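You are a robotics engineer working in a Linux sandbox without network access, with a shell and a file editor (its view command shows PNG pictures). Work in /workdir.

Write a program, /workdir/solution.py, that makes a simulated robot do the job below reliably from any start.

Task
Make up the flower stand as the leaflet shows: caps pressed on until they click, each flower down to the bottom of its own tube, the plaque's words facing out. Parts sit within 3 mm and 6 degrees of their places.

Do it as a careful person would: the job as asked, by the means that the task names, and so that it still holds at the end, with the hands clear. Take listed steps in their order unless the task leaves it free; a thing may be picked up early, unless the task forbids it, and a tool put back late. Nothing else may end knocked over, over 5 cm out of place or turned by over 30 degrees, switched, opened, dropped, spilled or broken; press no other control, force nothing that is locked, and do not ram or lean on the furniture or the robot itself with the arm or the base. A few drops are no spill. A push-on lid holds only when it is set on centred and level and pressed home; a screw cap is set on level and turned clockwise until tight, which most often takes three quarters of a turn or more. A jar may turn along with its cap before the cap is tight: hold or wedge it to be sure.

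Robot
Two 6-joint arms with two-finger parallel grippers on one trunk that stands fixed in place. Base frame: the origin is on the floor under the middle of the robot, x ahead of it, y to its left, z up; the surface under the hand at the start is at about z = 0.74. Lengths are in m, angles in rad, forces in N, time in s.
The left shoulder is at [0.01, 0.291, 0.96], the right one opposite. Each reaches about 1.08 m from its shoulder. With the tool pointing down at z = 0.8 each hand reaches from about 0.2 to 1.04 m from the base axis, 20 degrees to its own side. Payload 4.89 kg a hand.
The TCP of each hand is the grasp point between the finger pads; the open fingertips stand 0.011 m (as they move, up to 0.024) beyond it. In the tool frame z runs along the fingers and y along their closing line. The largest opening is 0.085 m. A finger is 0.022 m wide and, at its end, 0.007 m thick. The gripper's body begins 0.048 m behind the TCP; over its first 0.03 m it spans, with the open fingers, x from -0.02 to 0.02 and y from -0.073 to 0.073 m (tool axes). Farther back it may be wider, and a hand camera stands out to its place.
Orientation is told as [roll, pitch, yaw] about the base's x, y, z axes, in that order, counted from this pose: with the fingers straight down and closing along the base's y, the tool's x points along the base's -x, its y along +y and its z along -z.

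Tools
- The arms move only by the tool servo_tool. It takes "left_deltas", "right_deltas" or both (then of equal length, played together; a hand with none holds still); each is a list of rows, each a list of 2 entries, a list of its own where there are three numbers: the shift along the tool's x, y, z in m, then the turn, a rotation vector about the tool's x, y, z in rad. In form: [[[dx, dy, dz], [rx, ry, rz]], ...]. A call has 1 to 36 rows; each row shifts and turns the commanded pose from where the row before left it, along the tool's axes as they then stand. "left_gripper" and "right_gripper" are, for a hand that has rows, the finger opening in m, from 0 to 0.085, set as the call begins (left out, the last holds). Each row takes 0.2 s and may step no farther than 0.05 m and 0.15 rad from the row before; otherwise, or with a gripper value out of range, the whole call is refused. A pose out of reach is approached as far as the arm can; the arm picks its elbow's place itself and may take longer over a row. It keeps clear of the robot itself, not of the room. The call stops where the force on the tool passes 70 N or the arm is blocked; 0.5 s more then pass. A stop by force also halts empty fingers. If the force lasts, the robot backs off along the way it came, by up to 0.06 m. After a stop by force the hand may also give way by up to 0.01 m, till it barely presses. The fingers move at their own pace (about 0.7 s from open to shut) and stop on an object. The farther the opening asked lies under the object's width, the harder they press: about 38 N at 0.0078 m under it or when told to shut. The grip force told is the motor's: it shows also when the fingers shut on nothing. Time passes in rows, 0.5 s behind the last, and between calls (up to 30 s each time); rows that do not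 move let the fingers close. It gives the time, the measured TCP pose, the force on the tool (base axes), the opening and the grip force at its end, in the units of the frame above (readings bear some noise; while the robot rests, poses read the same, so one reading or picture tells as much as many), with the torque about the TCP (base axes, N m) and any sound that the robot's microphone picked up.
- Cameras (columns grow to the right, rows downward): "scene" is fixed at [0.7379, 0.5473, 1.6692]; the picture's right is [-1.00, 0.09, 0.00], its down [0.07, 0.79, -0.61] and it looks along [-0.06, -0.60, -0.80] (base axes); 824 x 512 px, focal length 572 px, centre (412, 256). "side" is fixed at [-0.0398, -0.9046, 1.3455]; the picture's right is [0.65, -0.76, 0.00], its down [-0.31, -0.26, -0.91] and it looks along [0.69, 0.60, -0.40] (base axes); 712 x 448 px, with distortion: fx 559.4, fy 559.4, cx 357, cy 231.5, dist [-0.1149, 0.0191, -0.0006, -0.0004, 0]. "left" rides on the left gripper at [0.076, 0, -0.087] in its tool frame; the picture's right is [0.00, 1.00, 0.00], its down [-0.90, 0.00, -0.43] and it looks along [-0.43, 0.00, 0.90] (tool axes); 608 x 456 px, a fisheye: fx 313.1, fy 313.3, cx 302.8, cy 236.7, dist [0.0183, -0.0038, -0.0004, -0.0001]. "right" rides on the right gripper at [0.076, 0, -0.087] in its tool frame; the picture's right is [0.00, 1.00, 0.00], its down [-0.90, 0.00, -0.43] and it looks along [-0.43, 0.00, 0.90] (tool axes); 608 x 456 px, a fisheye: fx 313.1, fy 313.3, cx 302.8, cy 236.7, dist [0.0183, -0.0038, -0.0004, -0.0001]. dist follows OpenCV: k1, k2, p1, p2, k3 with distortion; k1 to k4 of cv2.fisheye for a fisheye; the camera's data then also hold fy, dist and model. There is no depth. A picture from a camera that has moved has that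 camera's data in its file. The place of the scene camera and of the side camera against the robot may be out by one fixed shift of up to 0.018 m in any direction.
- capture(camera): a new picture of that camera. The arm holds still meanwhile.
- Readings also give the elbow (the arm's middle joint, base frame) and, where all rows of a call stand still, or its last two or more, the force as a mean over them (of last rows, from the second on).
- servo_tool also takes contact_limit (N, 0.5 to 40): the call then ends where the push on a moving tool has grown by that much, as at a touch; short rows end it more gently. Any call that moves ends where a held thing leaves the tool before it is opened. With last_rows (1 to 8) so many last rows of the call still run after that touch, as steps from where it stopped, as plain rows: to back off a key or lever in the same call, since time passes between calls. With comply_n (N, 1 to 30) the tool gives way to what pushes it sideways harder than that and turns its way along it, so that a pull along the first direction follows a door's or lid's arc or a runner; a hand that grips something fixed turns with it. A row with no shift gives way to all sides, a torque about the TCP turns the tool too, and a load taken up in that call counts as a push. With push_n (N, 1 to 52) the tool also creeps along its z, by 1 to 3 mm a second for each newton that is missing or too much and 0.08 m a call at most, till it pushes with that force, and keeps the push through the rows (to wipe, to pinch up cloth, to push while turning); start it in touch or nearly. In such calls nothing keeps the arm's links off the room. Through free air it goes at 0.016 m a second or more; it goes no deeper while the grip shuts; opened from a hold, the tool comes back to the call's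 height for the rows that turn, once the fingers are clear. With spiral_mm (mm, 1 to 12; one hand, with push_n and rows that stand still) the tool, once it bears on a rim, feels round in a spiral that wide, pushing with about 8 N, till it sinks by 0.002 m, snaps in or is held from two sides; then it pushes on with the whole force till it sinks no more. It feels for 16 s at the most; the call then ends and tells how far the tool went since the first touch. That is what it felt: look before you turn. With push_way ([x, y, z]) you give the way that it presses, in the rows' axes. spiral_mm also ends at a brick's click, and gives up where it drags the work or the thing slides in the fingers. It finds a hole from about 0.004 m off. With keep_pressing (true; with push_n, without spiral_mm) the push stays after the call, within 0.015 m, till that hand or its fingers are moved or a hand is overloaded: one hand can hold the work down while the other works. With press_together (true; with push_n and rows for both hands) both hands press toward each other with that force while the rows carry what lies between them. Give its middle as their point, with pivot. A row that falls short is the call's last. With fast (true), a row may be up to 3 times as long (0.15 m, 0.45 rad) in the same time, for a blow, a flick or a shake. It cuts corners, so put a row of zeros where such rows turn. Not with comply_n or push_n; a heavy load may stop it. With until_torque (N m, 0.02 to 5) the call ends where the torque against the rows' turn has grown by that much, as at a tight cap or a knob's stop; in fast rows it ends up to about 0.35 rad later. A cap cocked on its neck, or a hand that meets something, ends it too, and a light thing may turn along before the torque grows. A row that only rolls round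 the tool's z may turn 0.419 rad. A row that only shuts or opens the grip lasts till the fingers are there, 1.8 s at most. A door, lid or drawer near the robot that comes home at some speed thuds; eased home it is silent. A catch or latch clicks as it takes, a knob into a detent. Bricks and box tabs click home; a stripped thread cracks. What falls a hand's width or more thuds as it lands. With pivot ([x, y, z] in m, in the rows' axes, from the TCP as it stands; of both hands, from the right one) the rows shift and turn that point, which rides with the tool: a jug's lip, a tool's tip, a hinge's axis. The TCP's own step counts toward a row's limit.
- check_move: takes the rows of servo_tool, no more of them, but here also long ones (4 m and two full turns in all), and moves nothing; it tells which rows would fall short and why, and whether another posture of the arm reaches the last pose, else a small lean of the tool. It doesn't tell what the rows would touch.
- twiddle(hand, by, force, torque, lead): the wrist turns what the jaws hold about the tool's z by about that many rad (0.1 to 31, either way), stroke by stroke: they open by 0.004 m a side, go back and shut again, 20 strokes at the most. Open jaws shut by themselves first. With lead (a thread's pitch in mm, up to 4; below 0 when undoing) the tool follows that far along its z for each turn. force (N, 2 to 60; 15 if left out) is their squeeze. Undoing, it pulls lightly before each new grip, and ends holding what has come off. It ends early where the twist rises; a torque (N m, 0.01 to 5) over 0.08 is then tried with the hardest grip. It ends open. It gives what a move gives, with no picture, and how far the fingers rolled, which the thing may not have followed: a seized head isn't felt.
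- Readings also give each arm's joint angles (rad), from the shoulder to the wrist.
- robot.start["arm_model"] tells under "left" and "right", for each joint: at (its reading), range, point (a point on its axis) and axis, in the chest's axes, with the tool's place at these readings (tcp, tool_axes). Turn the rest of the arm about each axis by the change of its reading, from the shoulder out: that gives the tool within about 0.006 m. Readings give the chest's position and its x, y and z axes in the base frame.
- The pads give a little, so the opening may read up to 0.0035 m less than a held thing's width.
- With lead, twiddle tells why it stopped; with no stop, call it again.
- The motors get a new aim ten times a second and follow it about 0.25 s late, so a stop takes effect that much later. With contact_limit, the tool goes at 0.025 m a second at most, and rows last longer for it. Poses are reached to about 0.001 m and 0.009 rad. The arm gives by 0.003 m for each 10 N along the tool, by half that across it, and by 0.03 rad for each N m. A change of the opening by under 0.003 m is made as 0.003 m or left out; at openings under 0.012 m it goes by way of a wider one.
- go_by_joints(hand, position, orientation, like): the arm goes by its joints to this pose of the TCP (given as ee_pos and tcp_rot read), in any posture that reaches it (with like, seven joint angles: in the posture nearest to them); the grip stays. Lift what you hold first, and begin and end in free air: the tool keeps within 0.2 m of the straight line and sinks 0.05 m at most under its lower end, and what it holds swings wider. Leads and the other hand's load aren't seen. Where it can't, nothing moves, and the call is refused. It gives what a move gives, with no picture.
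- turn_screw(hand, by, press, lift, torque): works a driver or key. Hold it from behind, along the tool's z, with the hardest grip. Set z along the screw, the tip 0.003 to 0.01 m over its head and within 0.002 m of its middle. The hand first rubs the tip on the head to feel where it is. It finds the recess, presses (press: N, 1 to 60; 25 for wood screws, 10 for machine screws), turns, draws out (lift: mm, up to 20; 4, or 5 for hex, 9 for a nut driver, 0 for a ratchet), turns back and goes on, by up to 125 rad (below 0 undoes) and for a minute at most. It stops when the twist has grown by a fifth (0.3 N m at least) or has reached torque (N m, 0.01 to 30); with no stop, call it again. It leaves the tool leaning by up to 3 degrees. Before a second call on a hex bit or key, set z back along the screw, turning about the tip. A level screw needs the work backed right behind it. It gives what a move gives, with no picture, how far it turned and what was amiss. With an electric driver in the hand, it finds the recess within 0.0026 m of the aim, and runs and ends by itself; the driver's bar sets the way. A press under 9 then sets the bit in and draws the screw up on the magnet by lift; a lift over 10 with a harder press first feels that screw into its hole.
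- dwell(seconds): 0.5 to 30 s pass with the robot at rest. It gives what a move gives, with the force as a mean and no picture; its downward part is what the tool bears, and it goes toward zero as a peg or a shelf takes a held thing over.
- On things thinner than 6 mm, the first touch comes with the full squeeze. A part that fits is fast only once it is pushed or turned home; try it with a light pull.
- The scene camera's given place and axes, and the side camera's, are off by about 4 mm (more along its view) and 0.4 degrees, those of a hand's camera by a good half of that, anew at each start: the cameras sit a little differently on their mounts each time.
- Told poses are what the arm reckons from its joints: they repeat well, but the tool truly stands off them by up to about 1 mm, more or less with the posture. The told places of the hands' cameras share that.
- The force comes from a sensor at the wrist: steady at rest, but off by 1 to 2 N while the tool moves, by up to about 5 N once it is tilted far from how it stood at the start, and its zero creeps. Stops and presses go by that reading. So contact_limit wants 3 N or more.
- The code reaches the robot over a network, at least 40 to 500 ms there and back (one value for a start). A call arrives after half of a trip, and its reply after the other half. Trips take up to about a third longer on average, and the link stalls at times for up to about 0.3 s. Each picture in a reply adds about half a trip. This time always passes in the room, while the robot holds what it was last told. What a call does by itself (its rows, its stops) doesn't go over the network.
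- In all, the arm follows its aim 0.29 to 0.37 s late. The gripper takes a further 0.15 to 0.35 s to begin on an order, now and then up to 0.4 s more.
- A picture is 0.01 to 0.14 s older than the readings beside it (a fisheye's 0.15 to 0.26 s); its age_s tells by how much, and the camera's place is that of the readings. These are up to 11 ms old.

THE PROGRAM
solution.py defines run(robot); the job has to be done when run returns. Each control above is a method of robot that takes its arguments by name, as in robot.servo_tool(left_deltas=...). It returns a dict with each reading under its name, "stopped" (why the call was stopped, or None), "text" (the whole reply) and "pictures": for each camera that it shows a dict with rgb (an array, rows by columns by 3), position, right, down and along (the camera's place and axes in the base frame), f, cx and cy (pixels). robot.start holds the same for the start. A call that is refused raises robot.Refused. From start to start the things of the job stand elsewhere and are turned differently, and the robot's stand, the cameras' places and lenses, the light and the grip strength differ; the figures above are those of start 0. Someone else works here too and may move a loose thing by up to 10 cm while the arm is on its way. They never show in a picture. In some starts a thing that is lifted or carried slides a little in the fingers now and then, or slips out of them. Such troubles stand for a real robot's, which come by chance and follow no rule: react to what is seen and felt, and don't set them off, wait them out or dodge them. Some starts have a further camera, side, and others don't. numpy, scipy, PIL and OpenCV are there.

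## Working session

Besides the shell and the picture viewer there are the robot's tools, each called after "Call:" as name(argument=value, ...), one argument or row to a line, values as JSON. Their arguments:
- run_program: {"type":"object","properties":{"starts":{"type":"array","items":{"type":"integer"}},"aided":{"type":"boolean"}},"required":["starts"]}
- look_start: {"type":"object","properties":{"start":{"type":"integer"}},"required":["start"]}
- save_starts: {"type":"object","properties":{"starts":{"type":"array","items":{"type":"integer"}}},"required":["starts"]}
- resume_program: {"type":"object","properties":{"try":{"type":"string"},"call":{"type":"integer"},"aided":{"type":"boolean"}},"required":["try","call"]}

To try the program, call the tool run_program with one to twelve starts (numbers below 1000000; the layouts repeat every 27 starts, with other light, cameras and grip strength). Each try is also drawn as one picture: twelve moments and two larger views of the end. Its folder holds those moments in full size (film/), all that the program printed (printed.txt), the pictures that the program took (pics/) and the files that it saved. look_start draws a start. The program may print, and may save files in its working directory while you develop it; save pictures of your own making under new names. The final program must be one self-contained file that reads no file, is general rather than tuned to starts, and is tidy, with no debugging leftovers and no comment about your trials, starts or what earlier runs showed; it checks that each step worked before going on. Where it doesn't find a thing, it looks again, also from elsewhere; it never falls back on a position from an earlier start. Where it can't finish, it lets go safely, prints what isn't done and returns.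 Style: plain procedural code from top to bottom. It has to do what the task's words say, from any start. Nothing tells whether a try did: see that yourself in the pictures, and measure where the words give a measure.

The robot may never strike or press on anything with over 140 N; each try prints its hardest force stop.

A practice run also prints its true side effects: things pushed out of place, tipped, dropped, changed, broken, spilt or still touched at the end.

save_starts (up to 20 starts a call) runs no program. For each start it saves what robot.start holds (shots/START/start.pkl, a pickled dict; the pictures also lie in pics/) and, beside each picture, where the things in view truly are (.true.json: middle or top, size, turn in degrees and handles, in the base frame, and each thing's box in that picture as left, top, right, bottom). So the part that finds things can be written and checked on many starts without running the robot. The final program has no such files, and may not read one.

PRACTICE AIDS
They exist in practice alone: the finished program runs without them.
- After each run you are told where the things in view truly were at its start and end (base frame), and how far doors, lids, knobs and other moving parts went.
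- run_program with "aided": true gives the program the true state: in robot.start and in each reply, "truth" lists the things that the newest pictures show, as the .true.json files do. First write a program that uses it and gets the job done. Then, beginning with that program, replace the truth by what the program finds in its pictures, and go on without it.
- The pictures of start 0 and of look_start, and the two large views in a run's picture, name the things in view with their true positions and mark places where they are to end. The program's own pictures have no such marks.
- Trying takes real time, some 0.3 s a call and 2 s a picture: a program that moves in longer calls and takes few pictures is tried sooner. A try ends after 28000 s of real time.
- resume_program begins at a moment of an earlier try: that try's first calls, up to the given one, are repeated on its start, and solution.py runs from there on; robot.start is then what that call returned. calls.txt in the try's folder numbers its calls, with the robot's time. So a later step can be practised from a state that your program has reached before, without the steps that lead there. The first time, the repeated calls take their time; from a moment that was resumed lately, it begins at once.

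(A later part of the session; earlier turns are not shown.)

```bash
cd /workdir; cat src/f_stock.py
```

```text
# ------------------------------------------------------------------ taking stock

def sweep_table():
    """Pictures of the whole table from both hands."""
    for hand in HANDS:
        if S['things']:
            park(hand)
        open_wide(hand)
    spots = [(0.44, 0.47, 0.0), (0.65, 0.49, 0.0), (0.84, 0.48, 0.1), (0.81, 0.17, 0.1), (0.63, 0.16, 0.0), (0.44, 0.16, 0.0)]
    views = []
    for x, y, lean in spots:
        goals = {hand: tool_pose((x, y * SIDE[hand], 1.07), 0.0, lean) for hand in HANDS}
        play({hand: sweep(hand, S['aim'][hand], T) + [T] for hand, T in goals.items()})
        views += [look(hand) for hand in HANDS]
    return views


def words_seen(T, views):
    """How much the views speak for the words on the plaque's front at this pose: red lines on cream, not bare wood."""
    x, z = np.meshgrid(np.arange(-0.026, 0.026, 0.001), np.arange(-0.002, 0.02, 0.0005))
    face, total = apply(T, np.stack([x, np.full_like(x, -0.0015), z], -1)), 0.0
    for view in views:
        facing = unit(T[:3, 3] - camera_pose(view)[:3, 3]) @ T[:3, 1]
        if facing > 0.15 and shows(view, 'usable', face).all():
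            red, green, blue = np.log(light_at(view, project(view, face)).mean(1) + 0.01).T
            total += facing * (np.ptp(red + blue - 2 * green) + 0.5 - np.median(red - blue))
    return total


def facing_front(T, views):
    """The plaque's pose, turned so that the words are on the upper half of its front. One that stands is taken to be upright."""
    poses = [T @ turn(*np.pi * axis) for axis in (0 * UP, UP, EX, EY)]
    return max((P for P in poses if P[2, 2] > -0.8), key=lambda P: words_seen(P, views))


def locate_base(views, known):
    """The base's pose, or None. It is sought at its place among the known things and anywhere; a bare base both ways round."""
    guesses = [thing['T'] for thing in known if thing['kind'] == 'base']
    fitted = [dict(thing, T=inv(guesses[0]) @ thing['T']) for thing in known if thing['slot'] is not None]
    T = search('base', *resting_poses('base')[0], np.random.default_rng(0))[1]
    near = [] if T is None else nearest_views(views, T[:3, 3], 6)
    if near:
        T = fit('base', T, near, freedom('base', 0.005, 0.1), (10, 6, 4), ())[0]
        ways = [P for P in (T, T @ turn(z=np.pi)) if not fitted or P[:3, 0] @ guesses[0][:3, 0] > 0]
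        guesses += [P @ shift(x, y) for P in ways for x in (0, -0.01, 0.01, -0.02, 0.02) for y in (0, -0.008)]
    best = (0.45, None)
    for T in guesses:
        near = nearest_views(views, T[:3, 3], 6)
        if near and (best[0] < 0.8 or not known):
            solids = solids_of([dict(thing, T=T @ thing['T']) for thing in fitted])
            T, support = fit('base', T, near, freedom('base', 0.004, 0.03), (), (8, 5, 3, 2), solids)
            best = max(best, (support, T), key=lambda item: item[0])
    print('  base found', round(best[0], 2))
    return best[1]


def list_leaflet(T, views):
    """Lists the leaflet, which stands on its level foot near the pose T, and what is behind it."""
    (rest, height), = resting_poses('leaflet')
    for _ in range(3):
        T = fit('leaflet', T, views, freedom('leaflet', 0.004, 0.01), (), (8, 4, 2))[0]
        foot = apply(T, (0, 0, -0.157))
        T = at_height(frame(foot, UP, np.cross(UP, T[:3, 0])) @ rest @ shift(z=0.157), TABLE + height)
    account_for('leaflet', T)
    account_for('backdrop', frame(foot, UP, EX))


def list_fixtures(views):
    """Lists the leaflet, the base, the parts that are fitted to the base, and the plaque's holder if it is still in its place."""
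    known = S['things']
    S['things'] = screens()
    tally(views)
    leaflet = S['things'][0]['T'] if S['things'] else find('leaflet', views)
    S['things'] = []
    if leaflet is not None:
        list_leaflet(leaflet, views)
    base = locate_base(views, known)
    if base is None:
        S['things'] = known or S['things']
        gather_obstacles()
        raise Trouble('the base was not found')
    old = next((thing['T'] for thing in known if thing['kind'] == 'base'), base)
    account_for('base', base)
    for thing in known:
        if thing['slot'] is not None:
            account_for(thing['kind'], base @ inv(old) @ thing['T'], thing['slot'])
        elif thing['kind'] == 'block' and (near := nearest_views(views, thing['T'][:3, 3])):
            T, support = fit('block', thing['T'], near, freedom('block', 0.003, 0.03), (), (6, 4, 2, 1.5))
            print('  block', round(support, 2))
            if support > 0.5:
                account_for('block', T)


def missing(kind):
    """How many parts of a kind are not on the list."""
    return sum(entry[0] == kind for entry in SLOTS) - sum(thing['kind'] == kind for thing in S['things'])


def fit_fallen(guesses, views, rough=()):
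    """Fits the plaque from each of the guesses, then from poses scattered round the best fit. Words in their place add to the support."""
    dice, sigma = np.random.default_rng(0), freedom('plaque', 0.005, 0.2)

    def fitted(guess, *reaches):
        T, support = fit('plaque', guess, views, sigma, *reaches, solids_of(screens()))
        return T, support + 0.5 * np.mean([shows(view, 'ink', apply(T, WORDS)) for view in views])

    best = max((fitted(T, rough, (8, 5, 3, 2, 1.5)) for T in guesses), key=lambda item: item[1])
    for _ in range(40):
        best = max(best, fitted(best[0] @ small(dice.normal(0, sigma)), (), (5, 3, 2, 1.5)), key=lambda item: item[1])
    return best


def find_fallen_plaque(views):
    """The pose of a plaque that is out of its holder, or None. It shows by its words, or as bare wood where there was none."""
    for colour, votes in S['scenery'].items():
        S['votes'][colour] -= np.minimum(S['votes'][colour], votes)
    dice, best, passed = np.random.default_rng(0), (None, 0.66), {'words': [], 'plaque': []}
    for kind, middle, spin, rough in [('words', WORDS.mean(0), np.pi, ()), ('plaque', 0 * UP, np.pi / 2, (10, 5))] * 4:
        T = search(kind, None, None, dice, passed[kind])[1] if best[1] < 0.78 else None
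        passed[kind] += [] if T is None else [T]
        near = [] if T is None else nearest_views(views, apply(T, middle))
        if len(near) > 2:
            guesses = [frame(apply(T, middle), UP, across) @ turn(x=-roll) @ turn(y=yaw) @ shift(*-middle)
                       for across in (np.cross(UP, T[:3, 0]), T[:3, 1]) for roll in np.arange(6) * np.pi / 6 for yaw in (0, spin)]
            best = max(best, fit_fallen(guesses, near, rough), key=lambda item: item[1])
            print('  seed', kind, round(best[1], 2))
    print('  fallen', round(best[1], 2))
    return best[0]


def list_plaque(views):
    """Lists the plaque and its holder. While the plaque is in it, notes where else its colours show."""
    T = None if loose('block') else find('holder', views)
    if T is not None:
        account_for('block', T)
    for block in loose('block'):
        near = nearest_views(views, block['T'][:3, 3])
        T, support = fit('plaque', block['T'], near, freedom('plaque', 0.001, 0.01), (), (3, 2, 1.5), solids_of([block])) if near else (None, 0)
        print('  in holder', round(support, 2))
        if support > 0.47:
            account_for('plaque', facing_front(T, views))
            S['scenery'] = {colour: ndimage.maximum_filter(S['votes'][colour], 3) for colour in ('warm', 'ink')}
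            return
    T = find_fallen_plaque(views)
    if T is not None:
        account_for('plaque', facing_front(T, views))


def take_stock(views):
    """Lists all that the views show."""
    list_fixtures(views)
    S['views'] = views
    for kind in filter(missing, PARTS):
        if kind == 'plaque':
            list_plaque(views)
            continue
        while missing(kind) and (T := find(kind, views)) is not None:
            account_for(kind, T)
    print('  missing', [kind for kind in PARTS if missing(kind)])
    for kind in filter(missing, FLOWERS):  # it may stand on its head, with a stem too thin to be carved out
        columns = ndimage.binary_dilation(ndimage.uniform_filter(S['votes'][kind][:, :, :10], 3).max(2) > 22, iterations=5)
        S['empty'][columns], S['seen'][columns] = False, 2
    gather_obstacles()


def views_of_base(hand):
    """Pictures of the base from nearby, with the wrist turned three ways."""
    views = []
    park(OTHER[hand])
    for yaw in (-1.6, 0.0, 1.6):
        poses = [tool_pose(base_pose()[:3, 3] + (-back, 0.02 * SIDE[hand], up), yaw)
                 for up in (0.16, 0.2, 0.26) for back in (0.0, 0.04, 0.08)]
        T = next((T for T in poses if ease(hand, T) > 0.2 and room_gap(hand, T) > 0.018), None)
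        if T is not None:
            travel(hand, T)
            views.append(look(hand))
    return views


def views_from_elsewhere(views):
    """Pictures of the places that the sweep shows badly: the far side of the table, behind the leaflet and round the base."""
    targets = [np.array([0.95, y, TABLE]) for y in (-0.55, -0.3, 0.3, 0.55)] + [apply(base_pose(), (0, y, -0.024)) for y in (-0.07, 0.07)]
    targets += [apply(thing['T'], (x, 0.1, 0)) for thing in loose('backdrop') for x in (-0.2, 0.2)]
    solids, more = solids_of(S['things']), []
    for target in sorted(targets * 2, key=lambda spot: (spot[1] > 0, abs(spot[1]))):
        sights = np.array([unit(camera_pose(view)[:3, 3] - target) for view in nearest_views(views + more, target, 8)] + [UP])

        def rate(eye):
            sight = eye - target
            return 3 * norm(sight) + 2 * (sights @ unit(sight)).max() + 9 * hidden(eye, target[None] + 0.02 * UP, solids)[0]

        hand = 'left' if target[1] > 0 else 'right'
        park(OTHER[hand])
        path = viewpoint(hand, target, rate, (0.26, 0.33))
        if path and apart(path[-1], S['aim'][hand])[0] > 0.01:
            move(hand, path)
            more.append(look(hand))
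    return more


def survey():
    """Looks the table over and lists what is on it. The first time, it also finds how the cameras sit."""
    views = sweep_table()
    if not S['calibrated']:
        list_fixtures(views)
        calibrate(views, base_pose())
        take_stock(views)
        views += views_of_base('left') + views_of_base('right')
        calibrate(views, base_pose())
        S['calibrated'] = True
    take_stock(views)
    if any(missing(kind) for kind in PARTS):
        take_stock(views + views_from_elsewhere(views))


def shift_stand(base):
    """Takes the base, and all that is fitted to it, to be at a new pose."""
    change = base @ inv(base_pose())
    for thing in S['things']:
        if thing['kind'] == 'base' or thing['slot'] is not None:
            thing['T'] = change @ thing['T']


def find_base_again(hand):
    """Looks for the base round its last place with one hand, while the other holds a part."""
    views = []
    for dx, dy in ((-0.08, -0.1), (0.04, -0.1), (0.04, 0.1), (-0.08, 0.1)):
        T = raised(hand, tool_pose(base_pose()[:3, 3] + (dx, dy, 0)), 1.06)
        path = route(hand, T) if arms_gap(hand, T) > 0 else None
        if path:
            move(hand, path)
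            views.append(look(hand))
    known = {key: S[key] for key in ('things', 'empty', 'seen')}
    S['things'] = screens()
    tally(views)
    base = locate_base(views, known['things'])
    S.update(known)
    if base is None:
        raise Trouble('the base was not found')
    shift_stand(base)
    gather_obstacles()
```

```bash
cd /workdir; cat src/d_survey.py src/b_models.py
```

```text
# ------------------------------------------------------------------ what stands where

CELL = 0.005
CORNER = np.array([0.2, -0.85, TABLE + CELL / 2])
CELLS = (210, 330, 42)
VOTED = ('paper', 'slate', 'walnut', 'warm', 'glass', 'rubber', 'stem', 'ink', *FLOWERS)
LEAFLET_SLOPE = 0.522
LEAST_MERIT = {'leaflet': 0.1, 'tube': 0.11, 'post': 0.3, 'holder': 0.3, **dict.fromkeys(FLOWERS, 0.4)}


def cells_round(centre, radius):
    """A slice of the survey's grid round a place, and the places of its cells."""
    low = np.clip((np.asarray(centre[:2]) - radius - CORNER[:2]) // CELL, 0, np.subtract(CELLS[:2], 1)).astype(int)
    high = np.clip((np.asarray(centre[:2]) + radius - CORNER[:2]) // CELL + 1, low + 1, CELLS[:2]).astype(int)
    cut = np.s_[low[0]:high[0], low[1]:high[1], 0:CELLS[2]]
    axes = [np.float32(index * CELL + first) for index, first in zip(np.ogrid[cut], CORNER)]
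    return cut, np.stack(np.broadcast_arrays(*axes), -1)


def carve(view, radius):
    """Marks the cells that this view shows to be empty: a colour tells how high its thing can be at the most.

    Gives the cells' slice, their pixels, which of them the leaflet leaves in sight, and which are empty.
    """
    ceiling = np.full(view['colours'].shape, 255, np.uint8)
    for colour, millimetres in (('warm', 62), ('grey', 0), ('table', 0)):
        ceiling[colour_mask(view, colour) > 0] = millimetres
    ceiling = cv2.dilate(cv2.medianBlur(ceiling, 3), np.ones((5, 5)))
    eye, rays = camera_pose(view)[:3, 3], coarse_rays(view)[0]
    depth = first_hit(eye, eye + rays.reshape(-1, 3), solids_of(screens())).reshape(rays.shape[:2]).astype(np.float32)
    cut, cells = cells_round(eye, radius)
    uv = project(view, cells)
    in_sight = norm(cells - eye.astype(np.float32)) < sample(cv2.erode(depth, np.ones((3, 3))), (uv - 1.5) / 4, False) + 0.005
    empty = in_sight & (255 - sample(255 - ceiling, uv, False) < (cells[..., 2] - TABLE) * 1000)
    S['empty'][cut] |= empty
    return cut, uv, in_sight, empty


def tally(views):
    """For each cell and colour, the percentage of the views that show the colour there."""
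    S['empty'], seen, doubt = np.zeros(CELLS, bool), np.zeros(CELLS, np.uint8), np.ones(CELLS, np.float32)
    votes = S['votes'] = {colour: np.zeros(CELLS, np.uint8) for colour in VOTED}
    for view in views:
        cut, uv, in_sight, empty = carve(view, 0.45)
        thick = sum(cv2.dilate(colour_mask(view, thin), np.ones((3, 3))) * np.uint16(BIT[thin]) for thin in ('stem', 'ink'))
        colours = sample(view['colours'] | thick, uv, False) * in_sight
        seen[cut] += colours & BIT['usable'] > 0
        doubt[cut][empty & (colours > 0)] = 0.3
        for colour in VOTED:
            votes[colour][cut] += colours & BIT[colour] > 0
    weight = 100 * np.float32(seen > 1) / (seen + 1)
    for colour, count in votes.items():
        count[:] = np.rint(count * weight * (1 if colour in ('paper', 'slate', 'stem', 'ink') else doubt))
    broad = ndimage.maximum_filter(ndimage.minimum_filter(votes['glass'], 9), 31)  # green furniture is no tube
    votes['glass'] -= np.minimum(votes['glass'], broad)
    votes['paper'][:CELLS[0] // 3] = 0  # nor is the floor round the robot a leaflet
    S['seen'] = seen


def mean_vote(colour, points, turns, spots):
    """The mean share of the votes at the points, for each of many ways to turn and place them."""
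    out = []
    for k in range(0, len(spots), 1000):
        places = (turns[k:k + 1000] @ points.T + (spots[k:k + 1000] - CORNER)[..., None]).swapaxes(0, 1) / CELL
        out.append(ndimage.map_coordinates(S['votes'][colour], places, np.float32, order=1, mode='nearest').mean(1) / 100)
    return np.concatenate(out)


def forget(kind, T, margin=0.006):
    """Takes a part that is accounted for out of the votes."""
    cut, cells = cells_round(T[:3, 3], 0.26)
    votes = S['votes'][SHAPES[kind]['colour']][cut]
    live = votes > 0
    votes[live] *= box_distance(apply(inv(T), cells[live]), SHAPES[kind]['boxes']) > margin


def pattern(kind):
    """Points of a part where its colour is to be, and where not, with their weights. The first of them mark its bulk."""
    model, dice = SHAPES[kind], np.random.default_rng(0)
    boxes, colour = model['boxes'], model['colour']
    low, high = boxes[:, 0].min(0), boxes[:, 1].max(0)
    if kind in FLOWERS:
        stem = np.linspace(0.004, boxes[1, 1, 2], 30)[:, None] * UP
        aside = stem + 0.014 * np.tile([EX, EY, -EX, -EY, unit(EX + EY)], (6, 1))
        bloom = boxes[2].mean(0) + dice.uniform(-0.3, 0.3, (20, 3)) * (boxes[2, 1] - boxes[2, 0])
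        return [(kind, bloom, 1.0), ('stem', stem, 1.0), ('stem', aside, -1.0)]
    if kind == 'leaflet':
        (rest, height), = resting_poses(kind)
        foot = dice.uniform((-0.24, -0.1, CELL / 2), (0.24, 0.02, CELL / 2), (400, 3))
        covered = (np.abs(foot[:, 0]) < 0.21) & (foot[:, 1] > -0.07)
        foot = apply(inv(shift(z=height) @ rest), foot)
        return [(colour, foot[covered], 1.0), (colour, foot[~covered], -1.0)]
    if kind == 'words':
        return [(colour, WORDS, 1.0), (colour, WORDS + 0.012 * np.tile([EY, UP, -EY, -UP], (4, 1)), -0.8)]
    inside = dice.permutation(box_points(boxes, 0.004 if norm(high - low) < 0.2 else 0.008, False))[:90]
    around = dice.uniform(low - 0.014, high + 0.014, (3000, 3))
    return [(colour, inside, 1.0), (colour, around[box_distance(around, boxes) > 0.006][:150], -0.8)]


def resting_poses(kind):
    """The ways in which a part may rest: each a turn, and the heights of its origin over the table."""
    side, edge, level = turn(y=np.pi / 2), turn(x=np.pi / 2), np.eye(4)
    ways = {'base': [(level, 0.024)], 'holder': [(level, 0.032)], 'leaflet': [(turn(x=-LEAFLET_SLOPE), 0.142)],
            'rail': [(level, 0.006), (edge, 0.024)], 'post': [(level, 0.0405), (side, 0.009), (edge, 0.024)],
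            'plaque': [(edge, 0.0015), (inv(edge), 0.0015)],
            'tube': [(level, 0.0655), (level, 0.0575), (side, 0.0125)], 'cap': [(level, 0.007), (side, 0.0155)]}
    return ways.get(kind, [])


def search(kind, rest, height, dice, passed=()):
    """The pose at which the votes fit a part best, and how well: near one way of resting, or with none anywhere.

    The places of the passed poses are left out.
    """
    terms, askew = pattern(kind), rest is None
    votes, pivot = S['votes'][terms[0][0]], terms[0][1].mean(0)
    if askew:
        votes = ndimage.uniform_filter(votes, 3, np.float32)
        for T in passed:
            votes[cells_round(apply(T, pivot), 0.04)[0]] = 0
    else:
        level = int(np.clip((height + rest[2, :3] @ pivot) / CELL, 0, 12))
        votes = votes[:, :, level:level + 1]
    cells = np.argwhere(votes > max(15, (0.7 if askew else 0.4) * votes.max()))
    if not len(cells):
        return 0.0, None
    count = 20000 if askew else 3000
    spots = cells[dice.integers(len(cells), size=count)] * CELL + CORNER
    if askew:
        turns = Rotation.from_quat(dice.normal(size=(count, 4))).as_matrix()
    else:
        span = 0.3 if kind == 'leaflet' else np.pi  # the leaflet faces the robot
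        turns = Rotation.from_euler('z', dice.uniform(-span, span, count) - np.pi / 2).as_matrix() @ rest[:3, :3]
        spots[:, 2] = TABLE + height + rest[2, :3] @ pivot
    size, corners = np.ptp(SHAPES[kind]['skin'], axis=0).max(), box_points(SHAPES[kind]['boxes'], 1.0) - pivot
    for spread in np.geomspace(0.012, 0.0015, 12):
        score = sum(weight * mean_vote(colour, points - pivot, turns, spots) for colour, points, weight in terms)
        over_table = spots[:, 2] + (turns[:, 2] @ corners.T).min(1) - TABLE
        score -= 10 * np.abs(over_table - np.clip(over_table, -0.004 if kind in ('plaque', 'words') else -0.015, 0.13))
        order = np.argsort(-score)[:30]
        best = score[order[0]], frame(spots[order[0]], turns[order[0], :, 2], turns[order[0], :, 1]) @ shift(*-pivot)
        order = np.tile(order, 20)
        noise = dice.normal(0, spread, (len(order), 6)) * [1, 1, askew, askew / size, askew / size, 1.5 / size]
        noise[:30] = 0
        spots, turns = spots[order] + noise[:, :3], Rotation.from_rotvec(noise[:, 3:]).as_matrix() @ turns[order]
    return best


def nearest_views(views, place, count=5):
    """The nearest of the views that show a place."""
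    solids = solids_of(screens())
    views = [view for view in views if shows(view, 'usable', place) and not hidden(camera_pose(view)[:3, 3], place[None], solids)]
    return sorted(views, key=lambda view: norm(camera_pose(view)[:3, 3] - place))[:count]


def freedom(kind, distance, turning):
    """How far a fit may move a part. Heavy things stay level, and a round part is not turned about its own axis."""
    if kind in ('base', 'holder', 'block'):
        return [distance, distance, 0.0003, 0.0005, 0.0005, turning]
    return [distance] * 3 + [turning, turning, 1e-6 if SHAPES[kind]['barrel'] else turning]


def solids_of(things):
    return [(thing['T'], SHAPES[thing['kind']]['boxes']) for thing in things if thing['kind'] != 'tube']


def find(kind, views):
    """The likeliest pose of a part that is not yet accounted for, or None."""
    least = LEAST_MERIT.get(kind, 0.2)
    dice, best, passed = np.random.default_rng(0), (least, None), []
    anywhere = [] if kind in ('holder', 'leaflet') else [(None, None)] * 4
    for rest, height in resting_poses(kind) + anywhere:
        if rest is None and best[0] > (1.5 if kind == 'tube' else 2) * least:
            break
        score, T = search(kind, rest, height, dice, passed[1:])
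        near = nearest_views(views, apply(T, SHAPES[kind]['boxes'][0].mean(0))) if score > 0.08 else []
        passed += [T] if rest is None and T is not None else []
        if near:
            T = T @ turn(x=np.pi * (kind == 'tube' and T[2, 2] < 0))  # the votes do not tell a tube's ends apart
            T, support = fit(kind, T, near, freedom(kind, 0.005, 0.1), (10, 6, 4), (2, 1.5), solids_of(S['things']))
            merit = score * support * (0.85 if rest is None else 1)
            S.setdefault('dbg', []).append((kind, rest is None, round(float(score), 2), round(support, 2), T))
            best = max(best, (merit, T), key=lambda item: item[0])
    return best[1]


def level_frame(kind, T):
    """The pose, for a round part turned about its own axis so that its y is level."""
    if not SHAPES[kind]['barrel']:
        return T
    return frame(T[:3, 3], T[:3, 2], np.cross(UP, T[:3, 2]) if abs(T[2, 2]) < 0.95 else EY)


def account_for(kind, T, slot=None):
    """Enters a thing in the list; from now on its model stands for it among the obstacles."""
    thing = dict(kind=kind, T=level_frame(kind, T), slot=slot)
    S['things'].append(thing)
    forget(kind, T)
    cut, cells = cells_round(T[:3, 3], 0.26)
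    footprint = cKDTree(apply(T, SHAPES[kind]['skin'])[:, :2])
    S['empty'][cut] |= (footprint.query(cells[:, :, 0, :2], distance_upper_bound=0.009)[0] < 1)[..., None]
    return thing


def loose(kind):
    return [thing for thing in S['things'] if thing['kind'] == kind and thing['slot'] is None]


def screens():
    return loose('leaflet') + loose('backdrop')


def in_slot(slot):
    return next((thing for thing in S['things'] if thing['slot'] == slot), None)


def base_pose():
    return loose('base')[0]['T']


def seat(slot):
    return base_pose() @ shift(*SLOTS[slot][1])


def drop_from_list(thing):
    S['things'] = [other for other in S['things'] if other is not thing]


# ------------------------------------------------------------------ the parts' shapes
# A row of edges holds a point, the edge's direction and the normals of the two faces that meet there.

def line_edges(a, b, n1, n2, pitch):
    count = max(2, round(norm(b - a) / pitch))
    share = np.linspace(0.0, 1.0, count) * 0.9 + 0.05 if count > 4 else np.linspace(0.25, 0.75, count)
    return np.hstack([a + share[:, None] * (b - a), np.tile(np.r_[unit(b - a), n1, n2], (count, 1))])


def box_edges(corners, pitch=0.004):
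    centre, half, out = corners.mean(0), np.diag(corners[1] - corners[0]) / 2, []
    for k, s, t in itertools.product(range(3), (-1, 1), (-1, 1)):
        a, b = s * half[k - 1], t * half[k - 2]
        out.append(line_edges(centre + a + b - half[k], centre + a + b + half[k], unit(a), unit(b), pitch))
    return np.vstack(out)


def rim_edges(centre, radius, facing, outward, count=24):
    a = (np.arange(count) + 0.5) * 2 * np.pi / count
    radial = np.stack([np.cos(a), np.sin(a), 0 * a], 1)
    return np.hstack([centre + radius * radial, np.cross(UP, radial), np.tile(facing * UP, (count, 1)), outward * radial])


def slot_edges(centre, size, facing):
    half, out = np.diag([size[0], size[1], 0.0]) / 2, []
    for k, s in itertools.product((0, 1), (-1, 1)):
        middle = centre + s * half[k]
        out.append(line_edges(middle - half[1 - k], middle + half[1 - k], facing * UP, -s * unit(half[k]), 0.004))
    return np.vstack(out)


def hole_edges(y, z, facing):
    """The row of four round holes between two mortises that base and rail share."""
    return np.vstack([rim_edges((x, y, z), 0.0135, facing, -1) for x in SOCKETS]
                     + [slot_edges((x, y, z), (0.0112, 0.0312), facing) for x in MORTISES])


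def shape(colour, boxes, edges=(), holes=(), barrel=None, flips=()):
    """A part's model. A barrel is (radius, low end, high end) round z; flips are the turns that leave it alike."""
    boxes = np.array(boxes)
    edges = np.vstack([np.zeros((0, 12)), *edges] + ([] if barrel else [box_edges(b) for b in boxes]))
    holes = np.vstack([np.zeros((0, 12)), *holes])
    skin = box_points(boxes, 0.012 if colour == 'paper' else 0.005)
    alike = [np.eye(4)] + [turn(*np.pi * axis) for axis in flips]
    if barrel:
        skin[:, :2] *= 1.12 * np.abs(skin[:, :2]).max(1, keepdims=True) / (norm(skin[:, :2])[:, None] + 1e-9)
        alike = [turn(z=a) for a in np.arange(24) * np.pi / 12]
    return dict(colour=colour, boxes=boxes, edges=edges, holes=holes, barrel=barrel, skin=skin, alike=alike)


def flower_shape(stem, neck, length, width):
    """Stem, calyx and head. The origin is the stem's tip; z runs up the stem."""
    boxes = [box((0, 0, (low + high) / 2), (size, size, high - low))
             for low, high, size in ((0, stem, 0.005), (stem, neck, 0.011), (neck, length, 0.9 * width))]
    return shape('stem', boxes, [rim_edges((0, 0, 0), 0.0027, -1, 1, 8)], barrel=(0.0027, 0.0, stem))


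SOCKETS = (-0.093, -0.031, 0.031, 0.093)
MORTISES = (-0.137, 0.137)
ROW, SLOT = 0.008, -0.030
WORDS = np.linspace((-0.024, -0.0015, 0.008), (0.024, -0.0015, 0.008), 16)
FLOWERS = {'rose': (0.136, 0.148, 0.184, 0.045), 'daisy': (0.175, 0.183, 0.196, 0.052),
           'gerbera': (0.142, 0.148, 0.159, 0.055), 'carnation': (0.163, 0.18, 0.219, 0.051)}
SHAPES = {
    'base': shape('slate', [box((0, 0, -0.012), (0.32, 0.084, 0.024))],
                  holes=[hole_edges(ROW, 0, 1), slot_edges((0, SLOT, 0), (0.0712, 0.0042), 1)]),
    'rail': shape('walnut', [box((0, 0, 0), (0.31, 0.048, 0.012))],
                  holes=[hole_edges(0, 0.006, 1), hole_edges(0, -0.006, -1)], flips=(EX, EY, UP)),
    'post': shape('walnut', [box((0, 0, 0), (0.018, 0.048, 0.0514)), box((0, 0, 0), (0.01, 0.03, 0.0794))], flips=(EX, EY, UP)),
    'plaque': shape('warm', [box((0, 0, 0), (0.07, 0.003, 0.052))]),
    'words': shape('ink', [box((0, 0, 0), (0.07, 0.003, 0.052))]),
    'holder': shape('warm', [box((0, 0, 0), (0.07, 0.003, 0.052)), box((0, 0, -0.022), (0.1, 0.04, 0.02))]),
    'block': shape('warm', [box((0, 0, -0.022), (0.1, 0.04, 0.02))]),
    'leaflet': shape('paper', [box((0, 0.002, 0), (0.42, 0.004, 0.314))]),
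    'backdrop': shape('paper', [box((0, 0.105, 0.03), (0.254, 0.14, 0.06)), box((0, 0.11, 0.09), (0.254, 0.08, 0.06)),
                                box((0, 0.115, 0.145), (0.254, 0.03, 0.05)), box((0, 0.238, 0.25), (1.7, 0.001, 0.5))]),
    'tube': shape('glass', [box((0, 0, 0), (0.022, 0.022, 0.115))], [rim_edges((0, 0, 0.0575), 0.0125, 1, 1)],
                  barrel=(0.0125, -0.045, 0.0575)),
    'tint': shape('glass', [box((0, 0, 0), (0.022, 0.022, 0.115))],
                  [rim_edges((0, 0, 0.0575), 0.0125, 1, 1), rim_edges((0, 0, -0.058), 0.0105, -1, 1, 16)], barrel=(0.0106, -0.055, 0.052)),
    'cap': shape('rubber', [box((0, 0, 0), (0.028, 0.028, 0.014))],
                 [rim_edges((0, 0, z), 0.0155, np.sign(z), 1, 36) for z in (-0.007, 0.007)],
                 [rim_edges((0, 0, 0.007), 0.006, 1, -1, 12)], barrel=(0.0155, -0.007, 0.007)),
    **{name: flower_shape(*sizes) for name, sizes in FLOWERS.items()}}

PARTS = ('rail', 'post', 'plaque', 'tube', 'cap', *FLOWERS)

# The slots in the order of work: the part, where its origin ends in the base's frame, and how far it goes in.
HOLE_DEPTH, TUBE_TOP, FLOWER_DEPTH = 0.016, 0.099, 0.1155
SLOTS = ([('post', (x, ROW, 0.0257), 0.0148) for x in MORTISES]
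         + [('plaque', (0, SLOT, 0.026 - HOLE_DEPTH), HOLE_DEPTH), ('rail', (0, ROW, 0.0574), 0.0148)]
         + [('tube', (x, ROW, TUBE_TOP - 0.0575), 0.0634 + HOLE_DEPTH) for x in SOCKETS]
         + [('cap', (x, ROW, TUBE_TOP - 0.002), 0.009) for x in SOCKETS]
         + sorted([(name, (x, ROW, TUBE_TOP + 0.005 - FLOWER_DEPTH), FLOWER_DEPTH) for name, x in zip(FLOWERS, SOCKETS)],
                  key=lambda entry: FLOWERS[entry[0]][2]))

# The room that the stand takes up, in the base's frame.
ENVELOPE = np.array([box((0, ROW, 0.1), (0.32, 0.05, 0.2)), box((0, SLOT, 0.05), (0.08, 0.02, 0.1))])

# Shut jaws would crush a stem. These openings, 5 mm or more apart, are reached exactly and keep the squeeze light.
STEM_GRIP = (0.010, 0.0047)
```

```bash
cd /workdir; cat src/e_motion.py
```

```text
# ------------------------------------------------------------------ moving

def reading(hand, name):
    return S['reading'][hand + '_' + name]


def measured(hand):
    T = shift(*reading(hand, 'ee_pos'))
    T[:3, :3] = Rotation.from_euler('xyz', reading(hand, 'tcp_rot')).as_matrix()
    return T @ DOWNWARD


def opening(hand):
    return min(WIDE, max(0.0, reading(hand, 'gripper_width')))


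def steps(A, B, step=0.045, turning=0.13):
    D = inv(A) @ B
    move = np.r_[D[:3, 3], rotvec(D)]
    count = max(1, math.ceil(max(norm(move[:3]) / step, norm(move[3:]) / turning) - 1e-6))
    return [A @ small(move * k / count) for k in range(1, count + 1)]


def sweep(hand, A, B):
    """Poses from A to B that turn the wrist the way round that stays within its range."""
    first, last = arm_solution(hand, A)[0][5], arm_solution(hand, B)[0][5]
    distance, lean = norm(B[:3, 3] - A[:3, 3]), rotvec(swing(A[:3, 2], B[:3, 2]))
    count = max(1, math.ceil(max(distance / 0.04, (norm(lean) + abs(last - first) + 2.5 * distance) / 0.14)))
    path = [A]
    for share in np.arange(1, count + 1) / count:
        T = placed(turn(*lean * share) @ A, A[:3, 3] + (B[:3, 3] - A[:3, 3]) * share)
        T = T @ turn(z=wrap(first + (last - first) * share - arm_solution(hand, T)[0][5]))
        path += steps(path[-1], T, 0.048, 0.145)
    return path[1:]


def row(A, B):
    D = inv(A) @ B
    return [D[:3, 3].tolist(), rotvec(D).tolist()]


def can_follow(hand, path):
    """Whether the robot's own check finds a path within the arm's reach and clear of the robot."""
    poses = [S['aim'][hand]] + path[::-(len(path) // 36 + 1)][::-1]
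    try:
        return not path or 'fall short' not in S['robot'].check_move(**{hand + '_deltas': list(map(row, poses, poses[1:]))})['text']
    except S['robot'].Refused:
        return False


def play(paths, grips=None, **options):
    """Moves the hands along their paths. Tells whether a touch that was asked for ended the move."""
    length = max(len(path) for path in paths.values())
    for first in range(0, length, 36):
        call, before = {}, dict(S['aim'])
        for hand, path in paths.items():
            call[hand + '_deltas'] = []
            for k in range(first, min(first + 36, length)):
                goal = path[min(k, len(path) - 1)]
                call[hand + '_deltas'].append(row(S['aim'][hand], goal))
                S['aim'][hand] = goal
            if grips and hand in grips:
                call[hand + '_gripper'] = float(grips[hand])
        try:
            S['reading'] = S['robot'].servo_tool(**call, **options)
        except S['robot'].Refused as refusal:
            S['aim'] = before
            raise Trouble('a move was refused: %s' % refusal)
        stopped = S['reading']['stopped'] or ''
        S['clicked'] |= any(sound in S['reading']['text'].partition('heard')[2] for sound in ('snap', 'click'))
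        if 'as much as was asked' in stopped:
            for hand in paths:
                way = unit(S['aim'][hand][:3, 3] - before[hand][:3, 3])
                S['aim'][hand] = shift(*way * (way @ (measured(hand) - before[hand])[:3, 3])) @ before[hand]
            return True
        if 'spiral_mm' in options and 'left the tool' not in stopped:
            S['aim'].update({hand: measured(hand) if stopped else placed(before[hand], measured(hand)[:3, 3]) for hand in paths})
        elif stopped:
            S['aim'].update({hand: measured(hand) for hand in paths})
            raise Trouble(stopped.split(';')[0])
    return False


def move(hand, path):
    """Follows a path through free air, and makes up for what the hand misses its end by."""
    goal = path[-1]
    for _ in range(3):
        play({hand: path + [goal]})
        distance, twist = apart(goal, measured(hand))
        if distance < 0.003 and twist < 0.014:
            return
        print('  short', round(distance * 1000, 1), round(twist * 1000), reading(hand, 'force'))
        if norm(reading(hand, 'force')) > 14:
            raise Trouble('the %s hand met something' % hand)
        S['aim'][hand] = measured(hand)
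        path = steps(S['aim'][hand], goal, 0.02)
    if distance > 0.02 or twist > 0.1:
        raise Trouble('the %s hand fell short of its aim' % hand)


def straight(hand, T, step=0.045):
    move(hand, steps(S['aim'][hand], T, step))


def feel(hand, way, limit, step=0.004):
    """Moves by the vector way until the push has grown by limit; tells whether it did."""
    return play({hand: steps(S['aim'][hand], shift(*way) @ S['aim'][hand], step)}, contact_limit=limit)


def set_grip(hand, width):
    play({hand: [S['aim'][hand]]}, {hand: width})


def open_wide(hand):
    if not S['held'][hand] and opening(hand) < WIDE - 0.005:
        set_grip(hand, WIDE)


def settle(hand, T, spots, tolerance):
    """Goes to T, and again until the tool's points spots are within tolerance of their places sideways."""
    path, at_rest = steps(S['aim'][hand], T, 0.02), np.array(reading(hand, 'force'))
    for _ in range(8):
        play({hand: path + [T]})
        if norm(reading(hand, 'force') - at_rest) > 8 or apart(T, measured(hand))[0] > 0.006:
            S['aim'][hand] = measured(hand)
            raise Trouble('the %s hand met something' % hand)
        miss = norm((apply(T, spots) - apply(measured(hand), spots))[..., :2]).max()
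        if miss < tolerance:
            return
        D = inv(T) @ measured(hand)
        S['aim'][hand] = T @ small(np.r_[D[:3, 3], rotvec(D)] * (0.25 if miss < 0.0008 else 0.8))
        path = [shift(0.002, 0.002, 0.002) @ T @ turn(0.013, 0.013, 0.013), T]
    if miss > 0.003:
        raise Trouble('the %s hand fell short of its aim' % hand)


# ------------------------------------------------------------------ keeping clear

def gather_obstacles(leave_out=None):
    """Collects points on all that stands on the table."""
    height = np.logical_and.accumulate(~S['empty'] & (S['seen'] > 1), axis=2).sum(2)
    level = np.arange(CELLS[2])
    skin = (level < height[..., None]) & (level >= ndimage.minimum_filter(height, 3)[..., None] - 1)
    points = [np.argwhere(skin) * CELL + CORNER]
    points += [apply(thing['T'], SHAPES[thing['kind']]['skin']) for thing in S['things'] if thing is not leave_out]
    S['obstacles'] = cKDTree(np.vstack(points))


def solid_gap(T, boxes):
    """The gap between posed boxes and the obstacles, up to 3 cm."""
    low, high = boxes[:, 0].min(0), boxes[:, 1].max(0)
    tree = S['obstacles']
    near = apply(inv(T), tree.data[tree.query_ball_point(apply(T, (low + high) / 2), norm(high - low) / 2 + 0.03)])
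    near = near[((near > low - 0.03) & (near < high + 0.03)).all(1)]
    return min(0.03, box_distance(near, boxes).min()) if len(near) else 0.03


def room_to_grip(T):
    """The gap round a hand at T whose fingers open and shut."""
    return min(solid_gap(T, hand_boxes(width)) for width in (0.0, 0.04, WIDE))


def lowest(T, boxes):
    return T[2, 3] + (boxes * T[2, :3]).min(1).sum(1).min()


def robot_solids(hand, T):
    """The hand at a pose, and what it holds."""
    solids = [(T, hand_boxes(opening(hand)))]
    if S['held'][hand]:
        solids.append((T @ S['held'][hand]['in_hand'], SHAPES[S['held'][hand]['kind']]['boxes']))
    return solids


def arm_gap(hand, T):
    """The gap between the arm's links and the table or the things on it."""
    points = arm_points(hand, T)
    return min(S['obstacles'].query(points, distance_upper_bound=0.12)[0].min(), points[:, 2].min() - TABLE) - 0.075


def rest_pose(hand):
    return tool_pose((0.34, 0.56 * SIDE[hand], 1.1))


def arms_gap(hand, T, there=None):
    """The gap between this arm at T and the other arm, as it stands or as it would with its tool there."""
    other = OTHER[hand]
    there = S['aim'][other] if there is None else there
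    mine, theirs = arm_points(hand, T), arm_points(other, there)
    gap = norm(mine[:, None] - theirs).min() - 0.15
    if norm(T[:3, 3] - there[:3, 3]) < 0.55:
        my_solids, their_solids = robot_solids(hand, T), robot_solids(other, there)
        skin = np.vstack([apply(P, box_points(boxes, 0.03)) for P, boxes in their_solids])
        for solids, points, radius in ((my_solids, theirs, 0.07), (their_solids, mine, 0.07), (my_solids, skin, 0.02)):
            gap = min([gap] + [box_distance(apply(inv(P), points), boxes).min() - radius for P, boxes in solids])
    return gap


def room_gap(hand, T):
    """The gap between the arm at T, with its load, and all else but the other arm."""
    return min([arm_gap(hand, T)] + [min(solid_gap(P, boxes), lowest(P, boxes) - TABLE) for P, boxes in robot_solids(hand, T)])


def raised(hand, T, z):
    """The pose at height z or more, drawn back towards the shoulder as far as the arm's reach needs."""
    T = at_height(T, max(z, T[2, 3]))
    back = unit((np.array([0.06, 0.42 * SIDE[hand], 0.0]) - T[:3, 3]) * (1, 1, 0))
    for _ in range(30):
        if arm_solution(hand, T)[1] > 0.015:
            break
        T = shift(*0.01 * back) @ T
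    return T


def ways_out(hand, T):
    """Poses from which the hand may rise: where it is, drawn back along its fingers, or if it is free, moved aside."""
    away = unit((T - S['aim'][OTHER[hand]])[:3, 3] * (1, 1, 0))
    aside = (away + 0.2 * UP, -EX, EY, -EY) if room_gap(hand, T) > 0.001 else ()
    return [T, T @ shift(z=-0.08)] + [shift(*0.1 * way) @ T for way in aside]


def climb_out(hand, T):
    """A path from a cramped pose up to free air, each step of it the best of some that are drawn at random."""
    dice, path = np.random.default_rng(0), [T]
    least, close = min(room_gap(hand, T), 0.004) - 0.001, min(arms_gap(hand, T), 0.0) - 0.006
    while len(path) < 40 and not all(room_gap(hand, P) > 0.014 for P in steps(path[-1], raised(hand, path[-1], 1.08), 0.02)):
        best = (-np.inf, path[-1])
        for _ in range(20):
            P = shift(*0.008 * unit(dice.normal(size=3))) @ path[-1] @ turn(*dice.normal(0, 0.025, 3))
            gap = room_gap(hand, P) if ease(hand, P) > -0.1 else -1
            merit = 0.5 * P[2, 3] - 0.5 * P[:3, 3] @ T[:3, 2] - 0.3 * P[0, 3] + 2 * min(gap, 0.02)
            if gap >= least and merit > best[0] and arms_gap(hand, P) >= close:
                best = (merit, P)
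        path.append(best[1])
    return path


def route(hand, B, lead=()):
    """A clear path to B, or None: along the poses of lead, then up, across and down, no higher than need be."""
    A, margin = lead[-1] if lead else S['aim'][hand], 0.015
    leaving, arriving = (min(room_gap(hand, T), margin) - 0.003 for T in (A, B))
    close = min(arms_gap(hand, A), 0.0) - 0.006
    verdicts = {}

    def leg(P, Q, least):
        key = P.tobytes() + Q.tobytes()
        if key not in verdicts:
            path = sweep(hand, P, Q) if apart(P, Q)[1] > 0.01 else steps(P, Q, 0.03)
            clear = all(ease(hand, T) > -0.1 and room_gap(hand, T) >= least and arms_gap(hand, T) >= close for T in path)
            verdicts[key] = path if clear else None
        return verdicts[key]

    floor = 0.93 if norm((A - B)[:2, 3]) > 0.2 else 0.0
    heights = max(A[2, 3], B[2, 3], floor) + np.array([0.0, 0.03, 0.06, 0.1, 0.15, 0.2, 0.26])
    heights = [max(min(A[2, 3], B[2, 3]), floor), *heights[heights < 1.26]]
    for detour, start, end, z in itertools.product((0.0, 0.12), ways_out(hand, A), ways_out(hand, B), heights):
        high = [raised(hand, start, z), raised(hand, end, z)]
        if detour:
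            high[1:1] = [shift(-detour, detour * SIDE[hand], 0) @ T for T in high]
        corners, path = [A, start, *high, end, B], list(lead)
        for P, Q, least in zip(corners, corners[1:], [leaving] * 2 + [margin - 0.003] * (len(high) - 1) + [arriving] * 2):
            part = leg(P, Q, least) if sum(apart(P, Q)) > 1e-5 else []
            if part is None:
                break
            path += part
        else:
            if can_follow(hand, path):
                return path
    return None


def winding_route(hand, B):
    """A clear path to B, or None, for when one of its ends is cramped."""
    back = climb_out(hand, B)
    path = route(hand, back[-1], climb_out(hand, S['aim'][hand]))
    return None if path is None else path + back[::-1]


def travel(hand, T):
    path = route(hand, T) if arms_gap(hand, T) > 0 else None
    if path is None:
        park(OTHER[hand])
        path = route(hand, T)
    if path is None:
        path = winding_route(hand, T)
    if path is None:
        raise Trouble('no clear way for the %s hand' % hand)
    move(hand, path or [T])


def park(hand, other_too=True):
    """Takes a hand to its resting place, high on its own side; if need be the other hand goes first."""
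    T = rest_pose(hand)
    if apart(S['aim'][hand], T)[0] < 0.01:
        return
    path = route(hand, T)
    if path is None and other_too:
        park(OTHER[hand], False)
        path = route(hand, T)
    if path is None:
        play({hand: climb_out(hand, S['aim'][hand])}, contact_limit=8)
        path = route(hand, T)
    if path is None:
        raise Trouble('no clear way back for the %s hand' % hand)
    move(hand, path)
    open_wide(hand)


# ------------------------------------------------------------------ looking

def look(hand):
    """Takes a picture with a hand's camera."""
    picture = S['robot'].capture(camera=hand)['pictures'][hand]
    tool = frame(picture['position'], picture['along'], picture['down']) @ inv(MOUNT)
    S['offsets'][hand].append(measured(hand)[:3, 3] - tool[:3, 3])
    tool = shift(*np.mean(S['offsets'][hand], 0)) @ tool
    other = OTHER[hand]
    return make_view(hand, picture, tool, [(tool, hand_boxes(opening(hand))[:-1]), (measured(other), hand_boxes(opening(other)))])


def viewpoint(hand, target, rate, distances, ahead=()):
    """A path to the best tool pose that has the target in the free part of the picture, or None.

    rate(eye) gives an eye point's cost. The poses ahead, which the other hand is to take, are kept clear.
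    """
    choices = []
    aside = MOUNT @ turn(x=0.15)
    for distance, rise, bearing in itertools.product(distances, (0.55, 0.75, 0.95, 1.15), np.arange(18) * np.pi / 9):
        sight = -np.array([math.cos(rise) * math.cos(bearing), math.cos(rise) * math.sin(bearing), math.sin(rise)])
        eye = target - distance * sight
        cost = rate(eye)
        for roll in np.arange(8) * np.pi / 4:
            T = frame(eye, sight, UP) @ turn(z=roll) @ inv(aside)
            lean = angle(T[:3, 2], -UP)
            if lean < 1.0:
                choices.append((cost + 0.3 * lean ** 2 + 0.03 * apart(T, S['aim'][hand])[1], T))
    for _, T in sorted(choices, key=lambda choice: choice[0]):
        if ease(hand, T) > 0.3 and all(arms_gap(hand, T, P) > 0.015 for P in (None, *ahead)) and room_gap(hand, T) > 0.018:
            path = route(hand, T)
            if path is not None:
                return path + [T]
    return None
```

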